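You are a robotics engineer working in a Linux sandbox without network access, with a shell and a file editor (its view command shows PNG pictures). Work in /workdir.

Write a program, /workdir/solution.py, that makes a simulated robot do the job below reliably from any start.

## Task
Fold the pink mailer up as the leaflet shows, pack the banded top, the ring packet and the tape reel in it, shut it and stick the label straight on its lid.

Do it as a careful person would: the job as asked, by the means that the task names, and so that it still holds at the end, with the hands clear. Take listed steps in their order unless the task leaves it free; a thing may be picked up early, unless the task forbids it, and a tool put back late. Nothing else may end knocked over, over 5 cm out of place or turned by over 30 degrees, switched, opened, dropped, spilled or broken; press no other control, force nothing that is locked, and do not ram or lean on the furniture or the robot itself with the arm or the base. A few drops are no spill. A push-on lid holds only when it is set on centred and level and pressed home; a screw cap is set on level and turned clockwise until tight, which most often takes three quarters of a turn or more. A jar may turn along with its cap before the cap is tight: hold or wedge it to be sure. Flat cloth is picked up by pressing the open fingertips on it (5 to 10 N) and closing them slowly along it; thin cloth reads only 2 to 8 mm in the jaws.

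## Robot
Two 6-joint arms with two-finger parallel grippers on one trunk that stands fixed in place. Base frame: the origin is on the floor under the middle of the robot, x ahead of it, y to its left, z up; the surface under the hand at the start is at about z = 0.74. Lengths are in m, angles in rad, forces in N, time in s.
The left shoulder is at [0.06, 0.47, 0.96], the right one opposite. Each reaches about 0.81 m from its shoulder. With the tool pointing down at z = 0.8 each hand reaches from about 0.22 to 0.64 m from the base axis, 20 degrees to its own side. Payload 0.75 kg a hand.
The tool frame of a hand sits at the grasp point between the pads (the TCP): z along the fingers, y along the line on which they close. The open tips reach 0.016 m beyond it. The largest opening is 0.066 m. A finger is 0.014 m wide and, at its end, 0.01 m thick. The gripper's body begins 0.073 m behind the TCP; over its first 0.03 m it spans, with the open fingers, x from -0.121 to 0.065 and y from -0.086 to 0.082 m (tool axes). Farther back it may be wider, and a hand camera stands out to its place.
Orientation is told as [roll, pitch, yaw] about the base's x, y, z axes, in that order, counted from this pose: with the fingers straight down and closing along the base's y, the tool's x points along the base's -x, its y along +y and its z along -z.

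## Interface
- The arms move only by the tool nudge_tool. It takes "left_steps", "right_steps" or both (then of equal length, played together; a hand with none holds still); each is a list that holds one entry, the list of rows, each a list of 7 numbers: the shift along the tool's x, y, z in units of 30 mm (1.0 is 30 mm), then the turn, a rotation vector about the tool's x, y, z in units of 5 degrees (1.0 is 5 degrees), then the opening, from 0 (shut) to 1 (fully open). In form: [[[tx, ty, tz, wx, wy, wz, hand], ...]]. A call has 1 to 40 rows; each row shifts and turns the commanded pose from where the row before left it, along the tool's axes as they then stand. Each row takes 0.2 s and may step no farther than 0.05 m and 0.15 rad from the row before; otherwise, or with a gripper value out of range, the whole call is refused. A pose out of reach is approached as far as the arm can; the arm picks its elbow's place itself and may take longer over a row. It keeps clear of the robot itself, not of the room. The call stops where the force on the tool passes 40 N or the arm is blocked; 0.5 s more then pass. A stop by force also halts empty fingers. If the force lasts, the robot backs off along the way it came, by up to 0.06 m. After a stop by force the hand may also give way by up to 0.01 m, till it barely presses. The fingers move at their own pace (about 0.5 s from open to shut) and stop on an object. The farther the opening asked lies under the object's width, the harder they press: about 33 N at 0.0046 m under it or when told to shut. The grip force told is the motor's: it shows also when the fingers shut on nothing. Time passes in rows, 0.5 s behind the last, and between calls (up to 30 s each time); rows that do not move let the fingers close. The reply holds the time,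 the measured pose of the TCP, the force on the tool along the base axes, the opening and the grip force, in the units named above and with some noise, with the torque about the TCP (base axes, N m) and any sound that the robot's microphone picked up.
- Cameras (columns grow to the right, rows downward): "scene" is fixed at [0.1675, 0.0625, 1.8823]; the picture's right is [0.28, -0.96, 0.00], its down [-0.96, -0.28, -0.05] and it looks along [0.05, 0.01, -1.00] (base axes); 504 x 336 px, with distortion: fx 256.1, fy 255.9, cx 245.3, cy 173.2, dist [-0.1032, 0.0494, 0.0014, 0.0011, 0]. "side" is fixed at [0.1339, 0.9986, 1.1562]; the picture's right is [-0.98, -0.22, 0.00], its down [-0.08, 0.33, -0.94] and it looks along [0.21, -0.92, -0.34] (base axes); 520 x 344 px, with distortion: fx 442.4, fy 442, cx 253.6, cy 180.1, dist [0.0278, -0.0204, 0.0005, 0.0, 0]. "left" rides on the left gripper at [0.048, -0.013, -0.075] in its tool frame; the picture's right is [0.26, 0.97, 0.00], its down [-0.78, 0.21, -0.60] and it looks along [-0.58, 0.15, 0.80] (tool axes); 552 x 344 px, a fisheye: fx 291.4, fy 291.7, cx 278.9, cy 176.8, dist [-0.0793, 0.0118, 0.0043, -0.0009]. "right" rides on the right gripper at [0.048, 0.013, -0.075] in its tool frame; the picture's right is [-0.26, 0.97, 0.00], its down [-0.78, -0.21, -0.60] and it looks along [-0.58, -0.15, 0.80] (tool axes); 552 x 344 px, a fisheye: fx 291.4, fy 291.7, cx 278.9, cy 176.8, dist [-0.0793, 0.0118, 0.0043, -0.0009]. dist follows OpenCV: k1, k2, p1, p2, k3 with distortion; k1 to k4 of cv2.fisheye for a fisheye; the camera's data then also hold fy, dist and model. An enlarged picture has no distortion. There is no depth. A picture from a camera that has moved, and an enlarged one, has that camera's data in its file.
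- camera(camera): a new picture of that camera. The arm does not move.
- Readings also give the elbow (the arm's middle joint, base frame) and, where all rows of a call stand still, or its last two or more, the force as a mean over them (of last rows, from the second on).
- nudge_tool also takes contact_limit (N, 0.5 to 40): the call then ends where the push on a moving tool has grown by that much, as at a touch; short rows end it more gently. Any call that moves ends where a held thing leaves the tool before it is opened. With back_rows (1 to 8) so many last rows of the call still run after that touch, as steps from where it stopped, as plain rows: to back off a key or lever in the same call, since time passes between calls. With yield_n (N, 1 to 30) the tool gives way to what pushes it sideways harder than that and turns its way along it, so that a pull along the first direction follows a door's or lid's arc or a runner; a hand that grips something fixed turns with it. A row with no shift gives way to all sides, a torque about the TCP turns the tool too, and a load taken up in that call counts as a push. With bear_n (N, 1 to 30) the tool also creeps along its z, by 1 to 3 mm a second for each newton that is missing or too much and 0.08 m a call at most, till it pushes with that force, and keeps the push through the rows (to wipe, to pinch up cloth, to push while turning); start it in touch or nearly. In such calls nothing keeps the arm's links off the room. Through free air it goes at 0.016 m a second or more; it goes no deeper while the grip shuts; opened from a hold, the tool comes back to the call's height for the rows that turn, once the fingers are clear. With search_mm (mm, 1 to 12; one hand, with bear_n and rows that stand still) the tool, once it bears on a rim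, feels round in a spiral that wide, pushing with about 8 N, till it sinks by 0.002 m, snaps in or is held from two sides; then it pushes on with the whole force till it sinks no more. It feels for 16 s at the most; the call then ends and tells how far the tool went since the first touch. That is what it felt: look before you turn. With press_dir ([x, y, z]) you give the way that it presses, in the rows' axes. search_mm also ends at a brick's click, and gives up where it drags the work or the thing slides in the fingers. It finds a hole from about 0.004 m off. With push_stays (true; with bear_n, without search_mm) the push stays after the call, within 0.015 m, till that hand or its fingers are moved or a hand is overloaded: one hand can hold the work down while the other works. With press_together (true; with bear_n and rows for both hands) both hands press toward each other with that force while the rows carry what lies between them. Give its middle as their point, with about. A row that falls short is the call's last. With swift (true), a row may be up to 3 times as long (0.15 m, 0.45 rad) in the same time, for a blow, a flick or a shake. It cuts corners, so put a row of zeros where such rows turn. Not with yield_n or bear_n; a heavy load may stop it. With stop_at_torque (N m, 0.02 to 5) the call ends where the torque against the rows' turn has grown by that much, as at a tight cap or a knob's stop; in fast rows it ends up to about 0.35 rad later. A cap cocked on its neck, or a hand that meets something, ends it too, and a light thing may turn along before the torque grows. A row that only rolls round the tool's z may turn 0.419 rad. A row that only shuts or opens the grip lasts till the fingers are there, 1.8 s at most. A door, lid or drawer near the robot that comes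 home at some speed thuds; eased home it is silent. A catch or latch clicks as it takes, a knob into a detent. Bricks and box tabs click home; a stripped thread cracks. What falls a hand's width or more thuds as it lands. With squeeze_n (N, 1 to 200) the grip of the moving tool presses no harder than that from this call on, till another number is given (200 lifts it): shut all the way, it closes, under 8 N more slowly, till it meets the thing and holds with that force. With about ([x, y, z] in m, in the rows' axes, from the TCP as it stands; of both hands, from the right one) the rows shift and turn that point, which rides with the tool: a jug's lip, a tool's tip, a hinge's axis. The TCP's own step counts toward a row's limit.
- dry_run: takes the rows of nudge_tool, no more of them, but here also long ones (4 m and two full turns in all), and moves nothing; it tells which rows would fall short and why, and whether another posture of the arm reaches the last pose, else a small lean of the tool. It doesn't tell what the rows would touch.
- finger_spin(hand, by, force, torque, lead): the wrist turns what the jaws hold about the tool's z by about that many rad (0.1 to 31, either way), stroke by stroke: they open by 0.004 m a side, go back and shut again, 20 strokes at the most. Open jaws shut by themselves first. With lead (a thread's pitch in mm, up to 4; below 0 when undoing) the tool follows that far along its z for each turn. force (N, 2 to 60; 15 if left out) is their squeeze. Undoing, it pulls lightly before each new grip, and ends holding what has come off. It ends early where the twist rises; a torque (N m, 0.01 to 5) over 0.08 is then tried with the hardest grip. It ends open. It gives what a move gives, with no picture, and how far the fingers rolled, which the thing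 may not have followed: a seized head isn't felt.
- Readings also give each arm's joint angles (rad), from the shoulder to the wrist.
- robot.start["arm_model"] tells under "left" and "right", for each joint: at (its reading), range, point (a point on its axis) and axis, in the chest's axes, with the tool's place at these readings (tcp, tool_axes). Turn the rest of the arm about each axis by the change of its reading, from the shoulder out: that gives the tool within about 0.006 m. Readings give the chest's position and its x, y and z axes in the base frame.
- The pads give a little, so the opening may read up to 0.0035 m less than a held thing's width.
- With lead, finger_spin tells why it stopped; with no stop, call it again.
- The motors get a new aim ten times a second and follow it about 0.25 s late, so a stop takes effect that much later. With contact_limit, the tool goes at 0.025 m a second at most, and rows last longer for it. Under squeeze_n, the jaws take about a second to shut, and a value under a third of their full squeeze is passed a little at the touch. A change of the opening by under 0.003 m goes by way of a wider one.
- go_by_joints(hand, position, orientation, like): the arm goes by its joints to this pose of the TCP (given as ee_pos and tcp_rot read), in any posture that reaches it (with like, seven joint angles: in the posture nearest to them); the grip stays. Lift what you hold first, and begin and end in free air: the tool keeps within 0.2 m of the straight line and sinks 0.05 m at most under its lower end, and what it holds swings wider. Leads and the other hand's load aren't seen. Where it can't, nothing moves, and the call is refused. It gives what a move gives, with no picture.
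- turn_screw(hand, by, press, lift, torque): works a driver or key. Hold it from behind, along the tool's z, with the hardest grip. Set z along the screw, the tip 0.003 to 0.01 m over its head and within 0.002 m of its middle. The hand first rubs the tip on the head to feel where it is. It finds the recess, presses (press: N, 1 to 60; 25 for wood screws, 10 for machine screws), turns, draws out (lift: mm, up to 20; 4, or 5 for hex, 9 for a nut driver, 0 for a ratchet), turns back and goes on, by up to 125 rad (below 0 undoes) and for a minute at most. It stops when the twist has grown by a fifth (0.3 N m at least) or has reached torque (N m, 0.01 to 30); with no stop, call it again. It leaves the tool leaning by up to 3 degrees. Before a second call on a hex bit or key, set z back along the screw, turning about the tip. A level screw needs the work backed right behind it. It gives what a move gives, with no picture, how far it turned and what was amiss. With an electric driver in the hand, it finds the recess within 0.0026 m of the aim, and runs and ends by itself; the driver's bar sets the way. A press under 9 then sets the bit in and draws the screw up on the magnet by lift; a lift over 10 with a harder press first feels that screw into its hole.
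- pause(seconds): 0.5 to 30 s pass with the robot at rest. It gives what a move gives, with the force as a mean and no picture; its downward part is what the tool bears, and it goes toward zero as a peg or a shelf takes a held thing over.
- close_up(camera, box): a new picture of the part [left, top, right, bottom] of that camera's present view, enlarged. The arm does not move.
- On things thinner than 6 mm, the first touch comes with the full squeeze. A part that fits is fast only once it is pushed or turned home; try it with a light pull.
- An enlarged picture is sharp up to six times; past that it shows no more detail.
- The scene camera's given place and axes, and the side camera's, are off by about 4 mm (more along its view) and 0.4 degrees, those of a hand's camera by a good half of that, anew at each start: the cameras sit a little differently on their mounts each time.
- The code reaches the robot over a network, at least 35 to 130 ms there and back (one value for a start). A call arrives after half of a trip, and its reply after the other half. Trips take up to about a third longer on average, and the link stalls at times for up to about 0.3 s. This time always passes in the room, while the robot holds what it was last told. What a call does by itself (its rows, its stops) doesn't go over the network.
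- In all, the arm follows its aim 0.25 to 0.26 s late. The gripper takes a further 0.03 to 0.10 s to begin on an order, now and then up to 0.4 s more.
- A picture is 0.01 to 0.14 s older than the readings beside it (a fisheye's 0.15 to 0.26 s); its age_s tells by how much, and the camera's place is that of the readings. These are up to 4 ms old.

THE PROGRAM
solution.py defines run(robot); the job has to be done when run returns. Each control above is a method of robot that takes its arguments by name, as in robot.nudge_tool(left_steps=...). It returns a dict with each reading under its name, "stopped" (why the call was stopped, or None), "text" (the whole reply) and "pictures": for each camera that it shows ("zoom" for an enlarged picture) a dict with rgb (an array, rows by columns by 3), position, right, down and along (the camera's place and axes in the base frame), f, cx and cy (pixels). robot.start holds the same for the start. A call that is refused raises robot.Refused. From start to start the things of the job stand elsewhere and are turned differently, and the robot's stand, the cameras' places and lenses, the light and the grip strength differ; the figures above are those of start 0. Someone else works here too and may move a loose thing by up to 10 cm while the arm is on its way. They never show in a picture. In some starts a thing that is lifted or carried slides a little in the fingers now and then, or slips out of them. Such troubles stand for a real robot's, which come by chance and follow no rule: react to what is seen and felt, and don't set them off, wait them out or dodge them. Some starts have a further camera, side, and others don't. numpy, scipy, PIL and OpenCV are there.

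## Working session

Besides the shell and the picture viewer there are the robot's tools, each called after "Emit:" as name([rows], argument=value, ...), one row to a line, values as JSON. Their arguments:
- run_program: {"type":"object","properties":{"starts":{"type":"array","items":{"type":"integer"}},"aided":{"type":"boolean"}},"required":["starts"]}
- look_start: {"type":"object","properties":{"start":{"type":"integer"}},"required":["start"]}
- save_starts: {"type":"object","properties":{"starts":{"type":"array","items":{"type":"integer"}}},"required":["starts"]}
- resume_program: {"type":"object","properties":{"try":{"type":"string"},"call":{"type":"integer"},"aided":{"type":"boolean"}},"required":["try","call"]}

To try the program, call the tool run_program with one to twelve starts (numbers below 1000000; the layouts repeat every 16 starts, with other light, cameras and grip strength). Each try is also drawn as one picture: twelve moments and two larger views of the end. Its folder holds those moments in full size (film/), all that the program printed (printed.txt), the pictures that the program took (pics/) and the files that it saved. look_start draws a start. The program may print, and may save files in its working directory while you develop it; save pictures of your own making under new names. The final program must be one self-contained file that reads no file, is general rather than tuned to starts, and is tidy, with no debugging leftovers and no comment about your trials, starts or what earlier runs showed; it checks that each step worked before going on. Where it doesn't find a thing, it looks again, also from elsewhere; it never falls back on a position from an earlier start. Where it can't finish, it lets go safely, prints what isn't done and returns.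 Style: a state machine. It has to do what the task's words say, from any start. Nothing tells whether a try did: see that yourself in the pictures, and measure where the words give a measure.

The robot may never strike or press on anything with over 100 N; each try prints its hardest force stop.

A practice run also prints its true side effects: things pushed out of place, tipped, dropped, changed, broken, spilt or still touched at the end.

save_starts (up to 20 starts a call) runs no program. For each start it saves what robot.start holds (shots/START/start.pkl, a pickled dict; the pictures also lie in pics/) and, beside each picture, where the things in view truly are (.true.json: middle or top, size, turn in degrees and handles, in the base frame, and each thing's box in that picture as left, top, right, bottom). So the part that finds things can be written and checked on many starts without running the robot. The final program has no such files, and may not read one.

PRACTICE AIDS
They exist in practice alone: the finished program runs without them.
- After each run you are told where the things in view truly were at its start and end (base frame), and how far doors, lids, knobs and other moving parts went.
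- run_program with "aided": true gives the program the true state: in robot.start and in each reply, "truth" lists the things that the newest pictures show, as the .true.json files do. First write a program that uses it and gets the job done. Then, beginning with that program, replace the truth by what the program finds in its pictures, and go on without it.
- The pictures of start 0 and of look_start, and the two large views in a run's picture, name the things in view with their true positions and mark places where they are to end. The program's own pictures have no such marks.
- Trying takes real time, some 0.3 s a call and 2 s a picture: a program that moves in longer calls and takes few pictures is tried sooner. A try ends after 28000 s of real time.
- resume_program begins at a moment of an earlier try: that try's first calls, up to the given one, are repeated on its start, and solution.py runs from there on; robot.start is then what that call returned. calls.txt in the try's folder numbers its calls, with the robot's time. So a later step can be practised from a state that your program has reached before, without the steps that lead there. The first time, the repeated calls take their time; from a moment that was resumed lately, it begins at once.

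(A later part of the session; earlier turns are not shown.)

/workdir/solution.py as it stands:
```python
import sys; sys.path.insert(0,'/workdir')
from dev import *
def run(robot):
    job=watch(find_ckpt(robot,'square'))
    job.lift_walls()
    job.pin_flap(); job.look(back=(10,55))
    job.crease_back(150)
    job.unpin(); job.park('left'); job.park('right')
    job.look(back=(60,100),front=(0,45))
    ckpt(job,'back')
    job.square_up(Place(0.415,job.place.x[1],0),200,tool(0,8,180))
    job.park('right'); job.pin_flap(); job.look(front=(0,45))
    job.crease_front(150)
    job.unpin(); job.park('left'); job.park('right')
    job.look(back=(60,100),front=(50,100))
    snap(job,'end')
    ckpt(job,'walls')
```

```bash
cd /workdir; ls; wc -l src/*.py dev.py solution.py; cat src/a_base.py
```

```text
__pycache__
an1.py
an2.py
an3.py
an4.py
an5.py
an6.py
an7.py
an8.py
cal.pkl
clear.py
dev.py
kin.py
kq.py
lay.py
mont.py
opt.py
pics
pr.sh
rect0.py
runs
sh.py
shots
solution.py
src
start0
t1.py
t2.py
t3.py
v
vis.py
  391 src/a_base.py
  261 src/b_move.py
  318 src/c_job.py
   93 dev.py
   17 solution.py
 1080 total
import re

import cv2
import numpy as np
from scipy.ndimage import map_coordinates
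from scipy.optimize import least_squares
from scipy.spatial.transform import Rotation

MM = 0.001
TABLE = 0.74
HANDS = ("left", "right")
SIGN = {"left": -1, "right": 1}
EX, EY, EZ = np.eye(3)
DOWN = np.diag([-1.0, 1.0, -1.0])


class Trouble(Exception):
    """A step that could not be done."""


class Stopped(Trouble):
    """A move that the robot ended early."""


def vec(*x):
    return np.array(x, float)


def unit(v):
    v = np.asarray(v, float)
    return v / (np.linalg.norm(v, axis=-1, keepdims=True) + 1e-12)


def turn(v):
    return Rotation.from_rotvec(v).as_matrix()


def turn_of(R):
    return Rotation.from_matrix(R).as_rotvec()


def rot_y(a):
    c, s = np.cos(a), np.sin(a)
    return np.array([[c, 0, s], [0, 1, 0], [-s, 0, c]])


def rot_z(a):
    c, s = np.cos(a), np.sin(a)
    return np.array([[c, -s, 0], [s, c, 0], [0, 0, 1]])


def wrap(a, period=2 * np.pi):
    return (a + period / 2) % period - period / 2


def sind(a):
    return np.sin(np.radians(a))


def cosd(a):
    return np.cos(np.radians(a))


# ---------------------------------------------------------------- arms

class Arm:
    """Kinematics of one arm, with its joints' offsets, sag and friction. Poses are those of the fingertips."""

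    UPPER = vec(0.05955, 0, 0.3)
    FOREARM, TO_TCP, TO_TIP = 0.3, 0.1997, 0.2157
    LOW = vec(-3.05, -1.81, 0.04, -3.05, -1.83, -3.05)
    HIGH = vec(3.05, 1.22, 3.10, 3.05, 2.19, 3.05)
    STIFFNESS = vec(80, 265, 340, 30, 90, 30)
    PLAY = vec(2.5, 0, 0, 3, 3.5, 3.3) * 1e-3

    def __init__(self, hand, start):
        self.hand, self.side = hand, SIGN[hand]
        self.shoulder = np.array(start["chest position"]) + vec(0.06, -0.47 * self.side, 0)
        self.mirror = vec(self.side, 1, 1, self.side, 1, self.side)
        self.offset = np.zeros(6)
        self.mount = np.zeros(6)
        self.lag = np.array([[0, 3.7, 3.3, 12, 7, 0], [0, 0.7, -0.2, 12, 7, 0]]) * 1e-3
        self.lag_samples = np.ones((2, 6))
        self.bias = np.zeros(6)
        self.lean = np.zeros(6)
        self.travel = np.zeros(6)
        self.force = np.zeros(3)
        self.grip = 1.0
        self.read(start)
        self.aim = self.q.copy()
        self.command = self.q.copy()

    def read(self, reply):
        self.reading = np.delete(reply[self.hand + "_joint angles"], 2)
        self.width = reply[self.hand + "_width"]
        self.load = np.array(reply[self.hand + "_force"])

    @property
    def q(self):
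        return self.reading + self.offset

    def chain(self, q, length=TO_TIP):
        q = q * self.mirror
        R0 = rot_z(q[0])
        R1 = R0 @ rot_y(q[1])
        elbow = self.shoulder + R1 @ self.UPPER
        R2 = R1 @ rot_y(q[2])
        wrist = elbow + R2[:, 2] * self.FOREARM
        R3 = R2 @ rot_z(q[3])
        R = R3 @ rot_y(q[4]) @ rot_z(q[5])
        points = np.array([self.shoulder, self.shoulder, elbow, wrist, wrist, wrist])
        axes = np.array([EZ, R0[:, 1], R0[:, 1], R2[:, 2], R3[:, 1], R[:, 2]]) * self.mirror[:, None]
        return wrist + R[:, 2] * length, R, points, axes

    def pose(self, q=None):
        return self.chain(self.q if q is None else q)[:2]

    def solve(self, p, R, near):
        """Joint angles for a pose, in the posture nearest to `near`; None if there are none."""
        w = p - R[:, 2] * self.TO_TIP - self.shoulder
        upper, d = np.linalg.norm(self.UPPER), np.linalg.norm(w)
        if not 0.1 < d < upper + self.FOREARM - 1e-4:
            return None
        crook = np.arctan2(self.UPPER[0], self.UPPER[2])
        bend = np.arccos((d * d - upper ** 2 - self.FOREARM ** 2) / (2 * upper * self.FOREARM))
        lift = np.arctan2(self.FOREARM * np.sin(bend), upper + self.FOREARM * np.cos(bend))
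        q0, q1, q2 = np.arctan2(w[1], w[0]), np.arctan2(np.hypot(w[0], w[1]), w[2]) - lift - crook, bend + crook
        W = (rot_z(q0) @ rot_y(q1 + q2)).T @ R
        q3, q4, q5 = np.arctan2(W[1, 2], W[0, 2]), np.arccos(np.clip(W[2, 2], -1, 1)), np.arctan2(W[2, 1], -W[2, 0])
        both = [vec(q0, q1, q2, q3, q4, q5) * self.mirror,
                vec(q0, q1, q2, wrap(q3 + np.pi), -q4, wrap(q5 + np.pi)) * self.mirror]
        q = min(both, key=lambda x: np.abs(x - near).sum())
        return q if (q > self.LOW).all() and (q < self.HIGH).all() else None

    def weight(self, q):
        """The torques that gravity puts on the joints."""
        p, R, points, axes = self.chain(q)
        masses = ((0.8, (points[1] + points[2]) / 2, 1), (0.7, (points[2] + 2 * points[3]) / 3, 2),
                  (0.3, points[3], 3), (0.9, p - 0.126 * R[:, 2] - 0.01 * R[:, 0], 5))
        torque = np.zeros(6)
        for mass, centre, last in masses:
            torque[:last + 1] += (np.cross(centre - points, -9.81 * mass * EZ) * axes).sum(1)[:last + 1]
        return torque

    def trail(self, q, lean):
        """How far the joints rest from their command, having last moved in the directions `lean`."""
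        return self.weight(q) * (self.lag[0] * (1 - lean) + self.lag[1] * (1 + lean)) / 2 - self.PLAY * lean

    def learn(self):
        """Refine the shoulder's and the elbow's friction from a move that has just ended in free air."""
        for j in (1, 2):
            if abs(self.travel[j]) > 0.015:
                k = int(self.travel[j] > 0)
                self.lag_samples[k, j] += 1
                seen = (self.reading[j] - self.command[j]) / self.weight(self.q)[j]
                self.lag[k, j] += (seen - self.lag[k, j]) / min(self.lag_samples[k, j], 8)

    def halted(self):
        """After a stop, the commanded pose is the measured one."""
        self.command, self.aim, self.force, self.lean = self.reading, self.q, np.zeros(3), np.zeros(6)

    def row_to(self, q, grip, force):
        """The row that brings the joints to q and pushes with `force`, with sag and friction allowed for."""
        step = q - self.aim
        self.lean = np.clip(self.lean + step / 0.002, -1, 1)
        self.travel = np.where(self.travel * step < 0, 0, self.travel) + step
        p, _, points, axes = self.chain(q)
        push = (np.cross(p - points, force) * axes).sum(1) / self.STIFFNESS
        command = q - self.offset - self.trail(q, self.lean) - self.bias + push
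        p0, R0 = self.chain(self.command, self.TO_TCP)[:2]
        p1, R1 = self.chain(command, self.TO_TCP)[:2]
        self.aim, self.command, self.grip, self.force = q, command, grip, force
        return [*(R0.T @ (p1 - p0) / 0.03), *(np.degrees(turn_of(R0.T @ R1)) / 5), float(grip)]


# ---------------------------------------------------------------- pictures

class View:
    """A picture with the place of its camera."""

    def __init__(self, picture):
        self.data = {k: v for k, v in picture.items() if k != "rgb"}
        self.rgb = picture["rgb"]
        u, _, vt = np.linalg.svd(np.array([picture["right"], picture["down"], picture["along"]]).T)
        self.R, self.t = u @ vt, np.array(picture["position"])
        self.told = self.R, self.t
        smooth = cv2.GaussianBlur(self.rgb.astype(np.float32), (0, 0), 0.7)
        self.light = smooth.mean(2)
        self.pink = (smooth[..., 0] - smooth[..., 1]) / (self.light + 20)
        self.evidence = np.where(self.pink > 0.2, 1, np.where(self.light > 75, -1, 0)).astype(np.int8)

    def project(self, P, R=None, t=None):
        X = (np.asarray(P) - (self.t if t is None else t)) @ (self.R if R is None else R)
        d, k = self.data, self.data.get("dist")
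        if d.get("model") == "fisheye":
            r = np.hypot(X[..., 0], X[..., 1]) + 1e-12
            a = np.minimum(np.arctan2(r, X[..., 2]), 1.4)
            s = a * (1 + k[0] * a ** 2 + k[1] * a ** 4 + k[2] * a ** 6 + k[3] * a ** 8) / r
            x, y = X[..., 0] * s, X[..., 1] * s
        else:
            z = np.maximum(X[..., 2], 1e-3)
            x, y = X[..., 0] / z, X[..., 1] / z
            if d.get("model") == "radial":
                r2 = x * x + y * y
                s = 1 + k[0] * r2 + k[1] * r2 ** 2 + k[4] * r2 ** 3
                x, y = (x * s + 2 * k[2] * x * y + k[3] * (r2 + 2 * x * x),
                        y * s + k[2] * (r2 + 2 * y * y) + 2 * k[3] * x * y)
        return np.stack([d["f"] * x + d["cx"], d.get("fy", d["f"]) * y + d["cy"]], -1)

    def inside(self, q, margin=2):
        h, w = self.light.shape
        return (q[..., 0] > margin) & (q[..., 0] < w - 1 - margin) & (q[..., 1] > margin) & (q[..., 1] < h - 1 - margin)

    @staticmethod
    def sample(image, q):
        return map_coordinates(image, [q[..., 1], q[..., 0]], order=1, mode="nearest")

    def pink_edges(self, q, normal, reach):
        """For each pixel q: how far along its normal the pink ends, and whether it does."""
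        s, k = np.arange(-reach - 2.5, reach + 2.51, 0.5), 5
        xy = q[:, None] + normal[:, None] * s[None, :, None]
        pink, light = self.sample(self.pink, xy), self.sample(self.light, xy)
        drop = (pink[:, :-2 * k] - pink[:, 2 * k:]) * (light[:, 2 * k:] > 70) * (light[:, :-2 * k] > 60)
        first, rows = np.argmax(drop - 0.0005 * np.abs(s[k:-k]), 1), np.arange(len(q))
        step = (pink * (light + 20))[rows[:, None], first[:, None] + np.arange(2 * k + 1)]
        share = np.clip((step - step[:, -1:]) / (step[:, :1] - step[:, -1:] + 1e-6), 0, 1).sum(1)
        return s[first] + 0.5 * (share - 0.5), self.inside(xy).all(1) & (drop[rows, first] > 0.1)

    def match_outline(self, P, N, reach):
        """Which points P of a flat outline with normals N show as an edge, with the edge's pixels and normals."""
        q = self.project(P)
        along = self.project(P + np.cross(N, EZ) * MM) - q
        normal = unit(np.stack([along[:, 1], -along[:, 0]], 1))
        normal *= np.sign((normal * (self.project(P + N * MM) - q)).sum(1))[:, None]
        shift, seen = self.pink_edges(q, normal, reach)
        seen &= (P - self.t) @ self.R[:, 2] > 0.03
        return seen, (q + normal * shift[:, None])[seen], normal[seen]


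# ---------------------------------------------------------------- the flat blank
# The mailer's frame: u to its right, v to its back, w up, in mm from the middle of the floor's underside.

CARD = 2.7
BLANK_HALF = [
    [(0, -110.6), (5.6, -112.2), (9.5, -115.8), (11, -121.3), (80, -121.3)],
    [(81, -119.4), (99.2, -118.1), (124, -103.8), (124, -55.8), (120, -51.5)],
    [(125, -50.4), (156.3, -50.4)], [(157, -46.3), (232.8, -43), (232.8, -11)],
    [(232.8, 11), (232.8, 43), (157, 46.3)], [(156.3, 50.4), (125, 50.4)],
    [(120, 52), (124, 56.5), (124, 104), (99.4, 118.5), (82, 119.6)],
    [(76, 125), (82, 125.7), (93, 129.3), (103.4, 134.7), (113.8, 142), (125, 152.4), (135.2, 164.2), (135.2, 187),
     (73, 210)],
    [(67, 219), (67, 262), (65.3, 269.8), (60.5, 277), (53.5, 281.6), (45.5, 283.3), (0, 283.3)]]


def blank_outline(step=4):
    P, N = [], []
    for line in BLANK_HALF:
        for a, b in zip(np.array(line), np.array(line[1:])):
            n, d = max(1, int(np.linalg.norm(b - a) / step)), unit(b - a)
            for t in (np.arange(n) + 0.5) / n:
                u, v = a + (b - a) * t
                P += [(u, v, CARD), (-u, v, CARD)]
                N += [(d[1], -d[0], 0), (-d[1], -d[0], 0)]
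    return np.array(P), np.array(N)


class Place:
    """Where the mailer stands: the middle of its floor, and its turn from square to the robot."""

    def __init__(self, x, y, yaw):
        self.x = vec(x, y, yaw)
        self.origin, self.R = vec(x, y, TABLE), rot_z(yaw - np.pi / 2)

    def at(self, P):
        return np.asarray(P, float) * MM @ self.R.T + self.origin

    def local(self, P):
        return (np.asarray(P) - self.origin) @ self.R / MM


# ---------------------------------------------------------------- the mailer as hinged panels

def panel_table():
    """name: (parent, a point of the crease, the way out from it, outline), all as they lie in the flat blank."""
    def both(half):
        return half + [(-u, v) for u, v in half[::-1] if u]

    ear = [(80, 51.7), (120, 51.7), (124, 56), (124, 104), (99.3, 118.3), (80, 119.6)]
    table = {
        "floor": (None, None, None, both([(83.2, -49), (83.2, 49)])),
        "front": ("floor", (0, -49), (0, -1), both(BLANK_HALF[0] + [(80, -49)])),
        "back": ("floor", (0, 49), (0, 1), both([(80, 49), (80, 122.2)])),
        "lid": ("back", (0, 122.2), (0, 1), both([(72.5, 122.2), (72.5, 217.3)])),
        "tuck": ("lid", (0, 217.3), (0, 1), both([(67, 217.3)] + BLANK_HALF[-1][1:-1]))}
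    for side, s in SIGN.items():
        for name, parent, u, outline in (
                ("front ear", "front", 80, [(u, -v) for u, v in ear[::-1]]),
                ("back ear", "back", 80, ear),
                ("wing", "lid", 72.5, [(72.5, 125)] + BLANK_HALF[-2][1:-1] + [(72.5, 210.2)]),
                ("outer", "floor", 83.2, [(83.2, -50.4), (156.2, -50.4), (156.2, 50.4), (83.2, 50.4)]),
                ("top", side + " outer", 156.2, [(156.2, -46.3), (163, -46.3), (163, 46.3), (156.2, 46.3)]),
                ("inner", side + " top", 163, [(163, -46.3), (232.8, -43), (232.8, 43), (163, 46.3)])):
            table[side + " " + name] = (parent, (s * u, 0), (s, 0), [(s * u, v) for u, v in outline[::s]])
    return table


PANELS = panel_table()


def panel_frames(folds):
    """For each panel, the turn and shift that take it from the flat blank to where these folds (degrees) put it."""
    frames = {"floor": (np.eye(3), np.zeros(3))}
    for name, (parent, crease, out, _) in PANELS.items():
        if parent:
            R0, t0 = frames[parent]
            R, c = turn(vec(out[1], -out[0], 0) * np.radians(folds.get(name, 0))), vec(*crease, CARD / 2)
            frames[name] = R0 @ R, R0 @ (c - R @ c) + t0
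    return frames


def panel_rims(step=5):
    """Points round each panel's outline, the directions along it, and the panels they belong to."""
    points, along, owner = [], [], []
    for i, (_, _, _, outline) in enumerate(PANELS.values()):
        corners = np.array(outline, float)
        for a, b in zip(corners, np.roll(corners, -1, 0)):
            n = int(np.ceil(np.linalg.norm(b - a) / step))
            points += [a + (b - a) * t for t in np.arange(n) / n]
            along += [(b - a) / n] * n
            owner += [i] * n
    return np.array(points), np.array(along), np.array(owner)


RIM, RIM_STEP, RIM_OWNER = panel_rims()


def rim_points(place, folds, eye, shift=0.0):
    """The rims of the faces that the mailer turns toward an eye, in the base frame."""
    frames = panel_frames(folds)
    R, t = (np.array([frames[name][k] for name in PANELS]) for k in (0, 1))
    upper = ((place.local(eye) - t) * R[:, :, 2]).sum(1) > CARD / 2
    flat = np.c_[RIM + shift * RIM_STEP, CARD * upper[RIM_OWNER]]
    return place.at(np.einsum("nij,nj->ni", R[RIM_OWNER], flat) + t[RIM_OWNER])


def silhouette(view, place, folds):
    q = np.round(np.clip(view.project(rim_points(place, folds, view.t)), -2000, 2000) * 16).astype(np.int32)
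    mask = np.zeros(view.light.shape, np.uint8)
    for i in range(len(PANELS)):
        cv2.fillPoly(mask, [q[RIM_OWNER == i]], 1, shift=4)
    return mask


def likeness(views, place, folds):
    """How much pink the mailer's silhouette covers, less the bright background that it covers."""
    return sum(float(view.evidence[silhouette(view, place, folds) > 0].sum()) for view in views)


def scan_fold(views, place, folds, name, angles):
    return max(angles, key=lambda a: likeness(views, place, {**folds, name: a}))


def fit_mailer(views, place, folds, loose=(), reaches=(8, 4, 3), slack=0.01):
    """Fit the place and the folds named in `loose` to the pink edges in some views.
    Gives both, how uncertain each loose fold is, and the number of edge points that agree."""
    def model(x):
        return Place(*x[:3]), {**folds, **dict(zip(loose, x[3:]))}

    x = guess = np.r_[place.x, [folds.get(name, 0) for name in loose]]
    prior = np.r_[slack, slack, 8 * slack, [20] * len(loose)]
    for reach in reaches:
        matches = []
        for view in views:
            mask, P = silhouette(view, *model(x)), rim_points(*model(x), view.t, 0.5)
            q = view.project(P)
            along = view.project(rim_points(*model(x), view.t, 0.7)) - q
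            normal = unit(np.c_[along[:, 1], -along[:, 0]])
            ahead, behind = (view.sample(mask.astype(np.float32), q + s * 3 * normal) for s in (1, -1))
            normal *= np.sign(behind - ahead)[:, None]
            shift, seen = view.pink_edges(q, normal, reach)
            seen &= (np.abs(behind - ahead) > 0.9) & ((P - view.t) @ view.R[:, 2] > 0.03)
            matches.append((view, seen, (q + normal * shift[:, None])[seen], normal[seen]))

        def misfit(y):
            return np.concatenate([((view.project(rim_points(*model(y), view.t, 0.5)[seen]) - edge) * normal).sum(1)
                                   for view, seen, edge, normal in matches] + [(y - guess) / prior * 0.5])

        fit = least_squares(misfit, x, loss="cauchy", f_scale=max(reach / 5, 0.7), x_scale=prior, max_nfev=12)
        x = fit.x
    doubt = np.sqrt(np.diag(np.linalg.inv(fit.jac.T @ fit.jac + np.diag(0.01 / prior ** 2))))
    return *model(x), dict(zip(loose, doubt[3:])), int((np.abs(fit.fun[:-len(x)]) < 1.2).sum())
```

```bash
cd /workdir; cat src/b_move.py
```

```text
# ---------------------------------------------------------------- moving and looking

def tool(azimuth, tilt, spin=0):
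    """Tool axes in the mailer's frame, for a right hand. The hand leans by `tilt` degrees toward `azimuth`
    (0 is right, -90 the front); with no spin the fingers close level and the camera is underneath."""
    return rot_z(np.radians(azimuth)) @ rot_y(np.radians(tilt)) @ np.diag([1.0, -1, -1]) @ rot_z(np.radians(spin))


def pad_tool(facing, out, side=0, camera=-90):
    """Tool axes with the fingers closing along the azimuth `facing`. The hand leans that way by `out` degrees, and by
    `side` degrees toward its camera, which stands `camera` degrees round from there."""
    return rot_z(np.radians(facing)) @ rot_y(np.radians(out)) @ tool(camera, side)


def pad_corner(R, grip, outward):
    """From the middle of the hand: the lower corner of the outer finger's pad, with the height of the lowest point."""
    y = R[:, 1] * np.sign(R[:, 1] @ outward)
    corner = 33 * grip * y - 7 * R[:, 0] * np.sign(R[2, 0].round(6))
    return corner + EZ * min(0, 10 * y[2])


def finger_shape(fingers):
    """Points on the edges of the fingers named by 1 and -1 (mm, in the tool's axes, from the inner edge of the end)."""
    z = np.arange(0, 90, 2.0)
    wide, thick = np.minimum(28, 7 + z * 0.32), np.clip(0.45 * z, 10, 26)
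    return np.concatenate([np.c_[sx * x, sy * y, -z] for sx in (1, -1) for sy in fingers
                           for x, y in ((wide, 0 * z), (7 + 0 * z, thick), ((wide + 7) / 2, thick / 2))])


def against(R, folds, panels, uv, finger=0, grip=0.0, face=-1):
    """Where the hand is when a finger (0 for both, shut) touches, over `uv`, the outer face of some panels that lie
    in one plane. With face=1 it is the inner face."""
    axes, shift = panel_frames(folds)[panels[0]]
    points = finger_shape([finger] if finger else [1, -1]) @ R.T @ axes + vec(*uv, 0)
    outlines = [np.array(PANELS[name][3], np.float32) for name in panels]
    over = [any(cv2.pointPolygonTest(o, (u, v), False) >= 0 for o in outlines) for u, v, _ in points]
    height = CARD * (face > 0) - face * (face * points[over, 2]).min()
    return axes @ vec(*uv, height) + shift - R[:, 1] * 33 * grip * finger


class Way:
    """A waypoint of the fingertips in the base frame. What is left out stays as it was."""

    def __init__(self, p=None, R=None, grip=None, force=None, speed=0.08, rows=1):
        self.p, self.R, self.grip, self.force, self.speed, self.rows = p, R, grip, force, speed, rows


class Body:
    """Both arms and the cameras."""

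    def __init__(self, robot):
        self.robot = robot
        self.arms = {h: Arm(h, robot.start) for h in HANDS}
        self.scene = View(robot.start["pictures"]["scene"])
        self.scene_error = np.zeros(6)
        self.reply = robot.start
        self.heard = ""

    def call(self, name, **arguments):
        reply = getattr(self.robot, name)(**arguments)
        if "left_joint angles" in reply:
            self.reply = reply
            for arm in self.arms.values():
                arm.read(reply)
        return reply

    def jump(self, hand, p, R, like=None):
        """Go through free air by the joints. This also ties the commanded pose to a known one."""
        arm = self.arms[hand]
        q = arm.solve(p, R, vec(1, 0.5, 1.5, 0, 1, 0) if like is None else like)
        if q is None:
            raise Trouble("the %s hand cannot reach a pose it needs" % hand)
        command = q - arm.offset - arm.trail(q, 0)
        tcp, axes = arm.chain(command, arm.TO_TCP)[:2]
        self.call("go_by_joints", hand=hand, position=tcp.tolist(), like=np.insert(command, 2, 0).tolist(),
                  orientation=Rotation.from_matrix(axes @ DOWN).as_euler("xyz").tolist())
        arm.command, arm.aim, arm.force, arm.bias, arm.travel = command, arm.q, np.zeros(3), np.zeros(6), np.zeros(6)
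        arm.lean = np.clip((q - arm.q) / (arm.trail(q, 0) - arm.trail(q, 1)), -1, 1)

    def leg(self, arm, state, way):
        """A function giving (p, R, grip, force) part of the way to a waypoint, and how many rows it needs."""
        q, grip0, force0 = state
        p0, R0 = arm.pose(q)
        p1, R1 = p0 if way.p is None else way.p, R0 if way.R is None else way.R
        grip1, force1 = grip0 if way.grip is None else way.grip, force0 if way.force is None else way.force
        twist = turn_of(R0.T @ R1)
        rows = max(way.rows, np.linalg.norm(p1 - p0) / (0.2 * way.speed), np.linalg.norm(twist) / 0.09,
                   np.linalg.norm(force1 - force0) / 4)
        return (lambda t: (p0 + (p1 - p0) * t, R0 @ turn(twist * t), grip0 + (grip1 - grip0) * t,
                           force0 + (force1 - force0) * t)), int(np.ceil(rows - 1e-6))

    def plan(self, ways):
        """Joint angles, grips and forces, row by row, for lists of waypoints that the hands pass together."""
        state = {h: (self.arms[h].aim, self.arms[h].grip, self.arms[h].force) for h in ways}
        steps = {h: [] for h in ways}
        for i in range(max(map(len, ways.values()))):
            legs = {h: self.leg(self.arms[h], state[h], w[i] if i < len(w) else Way()) for h, w in ways.items()}
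            n = max(rows for _, rows in legs.values())
            for h, (part, _) in legs.items():
                for t in np.arange(1, n + 1) / n:
                    p, R, grip, force = part(t)
                    q = self.arms[h].solve(p, R, state[h][0])
                    if q is None or np.abs(q - state[h][0]).max() > 0.5:
                        raise Trouble("the %s hand cannot follow its path at waypoint %d" % (h, i))
                    state[h] = (q, grip, force)
                    steps[h].append(state[h])
        return steps

    def move(self, ways, free=False, holding=False, **options):
        """Pass the waypoints. `free` says that the hands end touching nothing, `holding` that they carry a thing."""
        steps = self.plan(ways)
        for h in steps:
            self.arms[h].travel = np.zeros(6)
            if free:
                self.arms[h].bias = np.zeros(6)
        first, self.heard = 0, ""
        while first < max(map(len, steps.values())):
            rows = {h + "_steps": [[self.arms[h].row_to(*s) for s in steps[h][first:first + 40]]] for h in steps}
            reply = self.call("nudge_tool", **rows, **options)
            self.heard += reply["text"]
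            if not reply["stopped"]:
                first += 40
                continue
            for h in steps:
                self.arms[h].halted()
            row = re.search(r"in row (\d+)", reply["stopped"])
            if holding or not row or "held thing left" not in reply["stopped"]:
                raise Stopped(reply["stopped"])
            first += max(1, int(row.group(1)) - 1)
        for h in steps if free else ():
            self.arms[h].learn()

    def error(self, hand):
        """How far the fingertips are from where they were sent."""
        arm = self.arms[hand]
        return arm.pose()[0] - arm.pose(arm.aim)[0]

    def settle(self, *hands, within=1.5 * MM):
        """Work off what friction has left of the last move. Only for hands that touch nothing."""
        for _ in range(3):
            off = [h for h in hands if np.linalg.norm(self.error(h)) > within]
            if not off:
                return
            rows = {}
            for h in off:
                arm = self.arms[h]
                goal, miss = arm.aim, arm.q - arm.aim
                sliding = (miss * arm.lean < 0) & (np.abs(arm.lean) > 0.9)
                arm.bias += 0.5 * miss * sliding
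                arm.aim = goal + miss * (np.abs(miss) > 0.0008)
                rows[h + "_steps"] = [[arm.row_to(goal, arm.grip, arm.force)]]
            self.call("nudge_tool", **rows)

    def picture(self, camera, box=None):
        if box is None:
            view = View(self.call("camera", camera=camera)["pictures"][camera])
        else:
            view = View(self.call("close_up", camera=camera, box=[int(round(x)) for x in box])["pictures"]["zoom"])
        view.camera = camera
        view.reading = self.arms[camera].reading if camera in self.arms else None
        self.correct(view)
        return view

    def correct(self, view):
        """Put the camera of a view where it truly was."""
        R, t = view.told
        if view.camera in self.arms:
            arm = self.arms[view.camera]
            view.R, view.t = hand_camera(arm, view, arm.offset, arm.mount)
        elif view.camera == "scene":
            view.R, view.t = turn(self.scene_error[:3]) @ R, t + self.scene_error[3:]

    def from_above(self, points, margin=0.02):
        """An enlarged scene picture that holds these points."""
        q = self.scene.project(points)
        pad = margin * self.scene.data["f"] / np.linalg.norm(np.mean(points, 0) - self.scene.t)
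        h, w = self.scene.light.shape
        low, high = np.maximum(q.min(0) - pad, 0), np.minimum(q.max(0) + pad, [w, h])
        return self.picture("scene", [*low, *high])


def hand_camera(arm, view, offset, mount):
    p0, R0 = arm.pose(view.reading)
    p1, R1 = arm.pose(view.reading + offset)
    return R1 @ turn(mount[:3]) @ R0.T @ view.told[0], p1 + R1 @ (R0.T @ (view.told[1] - p0) + mount[3:])


def find_blank(view):
    """The place of the flat blank, by laying its shape over the pink of a picture in all turns."""
    cell = 0.004
    xs, ys = np.arange(-0.1, 0.85, cell), np.arange(-0.6, 0.6, cell)
    q = view.project(np.stack(np.meshgrid(xs, ys, [TABLE + CARD * MM], indexing="ij"), -1)[:, :, 0])
    pink = view.sample(view.pink, q)
    bright = view.inside(q) & (view.sample(view.light, q) > 75)
    level = np.median(pink[bright]) + 0.1
    score = np.where(bright, np.where(pink > level, 1.0, -1.0), 0).astype(np.float32)
    half = np.array([p for line in BLANK_HALF for p in line])
    shape = np.r_[half, half[::-1] * [-1, 1]]
    best = (-np.inf,)
    for yaw in np.radians(np.arange(-70, 71, 2)):
        pattern = np.zeros((161, 161), np.float32)
        corners = np.c_[shape, np.zeros(len(shape))] @ rot_z(yaw - np.pi / 2).T * MM / cell + 80
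        cv2.fillPoly(pattern, [np.round(corners[:, 1::-1]).astype(np.int32)], 1)
        fit = cv2.filter2D(score, -1, pattern, borderType=cv2.BORDER_CONSTANT) / pattern.sum()
        i, j = np.unravel_index(fit.argmax(), fit.shape)
        best = max(best, (fit[i, j], xs[i], ys[j], yaw))
    return fit_blank(view, Place(*best[1:])) if best[0] > 0.5 else None


def fit_blank(view, place, reaches=(10, 5, 3)):
    P, N = blank_outline()
    for reach in reaches:
        seen, edge, normal = view.match_outline(place.at(P), N @ place.R.T, reach)
        if seen.sum() < 60:
            return None
        fit = least_squares(lambda x: ((view.project(Place(*x).at(P[seen])) - edge) * normal).sum(1), place.x,
                            loss="cauchy", f_scale=reach / 8, x_scale=0.01)
        place = Place(*fit.x)
    return place


def locate_camera(view, place):
    """Move a view's camera to where the flat blank says it is; gives the weight matrix of that pose, or None."""
    P, N = blank_outline()
    P, N = place.at(P), N @ place.R.T
    for reach in (36, 24, 14, 8, 5, 4):
        seen, edge, normal = view.match_outline(P, N, reach)
        if seen.sum() < 40:
            return None

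        def misfit(x):
            q = view.project(P[seen], turn(x[:3]) @ view.R, view.t + x[3:])
            return np.r_[((q - edge) * normal).sum(1), x[:3] * 3, x[3:] * 30]

        fit = least_squares(misfit, np.zeros(6), loss="soft_l1" if reach > 10 else "cauchy", f_scale=reach / 10,
                            x_scale=0.01)
        view.R, view.t = turn(fit.x[:3]) @ view.R, view.t + fit.x[3:]
    if (np.abs(fit.fun[:-6]) < 0.5).sum() < max(90, 0.75 * seen.sum()):
        return None
    spread = np.linalg.inv(fit.jac.T @ fit.jac) * 0.36 + np.diag([0.001 ** 2] * 3 + [0.0003 ** 2] * 3)
    return np.linalg.cholesky(np.linalg.inv(spread)).T


def calibrate(body, place, views):
    """Fit the joints' offsets, the cameras' mounts and the blank's place to located hand pictures."""
    def misfit(x):
        true, out = Place(*(place.x + x[24:])), []
        spin = true.R @ place.R.T
        for view, weight in views:
            own = x[:12] if view.camera == "left" else x[12:24]
            R, t = hand_camera(body.arms[view.camera], view, own[:6], own[6:])
            out += list(weight @ np.r_[turn_of(spin @ view.R @ R.T), true.at(place.local(view.t)) - t])
        return np.r_[out, x / np.r_[np.tile([0.015, 0.006, 0.008, 0.04, 0.04, 0.04] + [0.003] * 6, 2), [0.01] * 3]]

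    fit = least_squares(misfit, np.zeros(27), loss="soft_l1", x_scale=0.01)
    for arm, own in zip(body.arms.values(), (fit.x[:12], fit.x[12:24])):
        arm.aim = arm.aim + own[:6] - arm.offset
        arm.offset, arm.mount = own[:6], own[6:]
    return Place(*(place.x + fit.x[24:])), np.sqrt(np.mean(fit.fun[:-27] ** 2))
```

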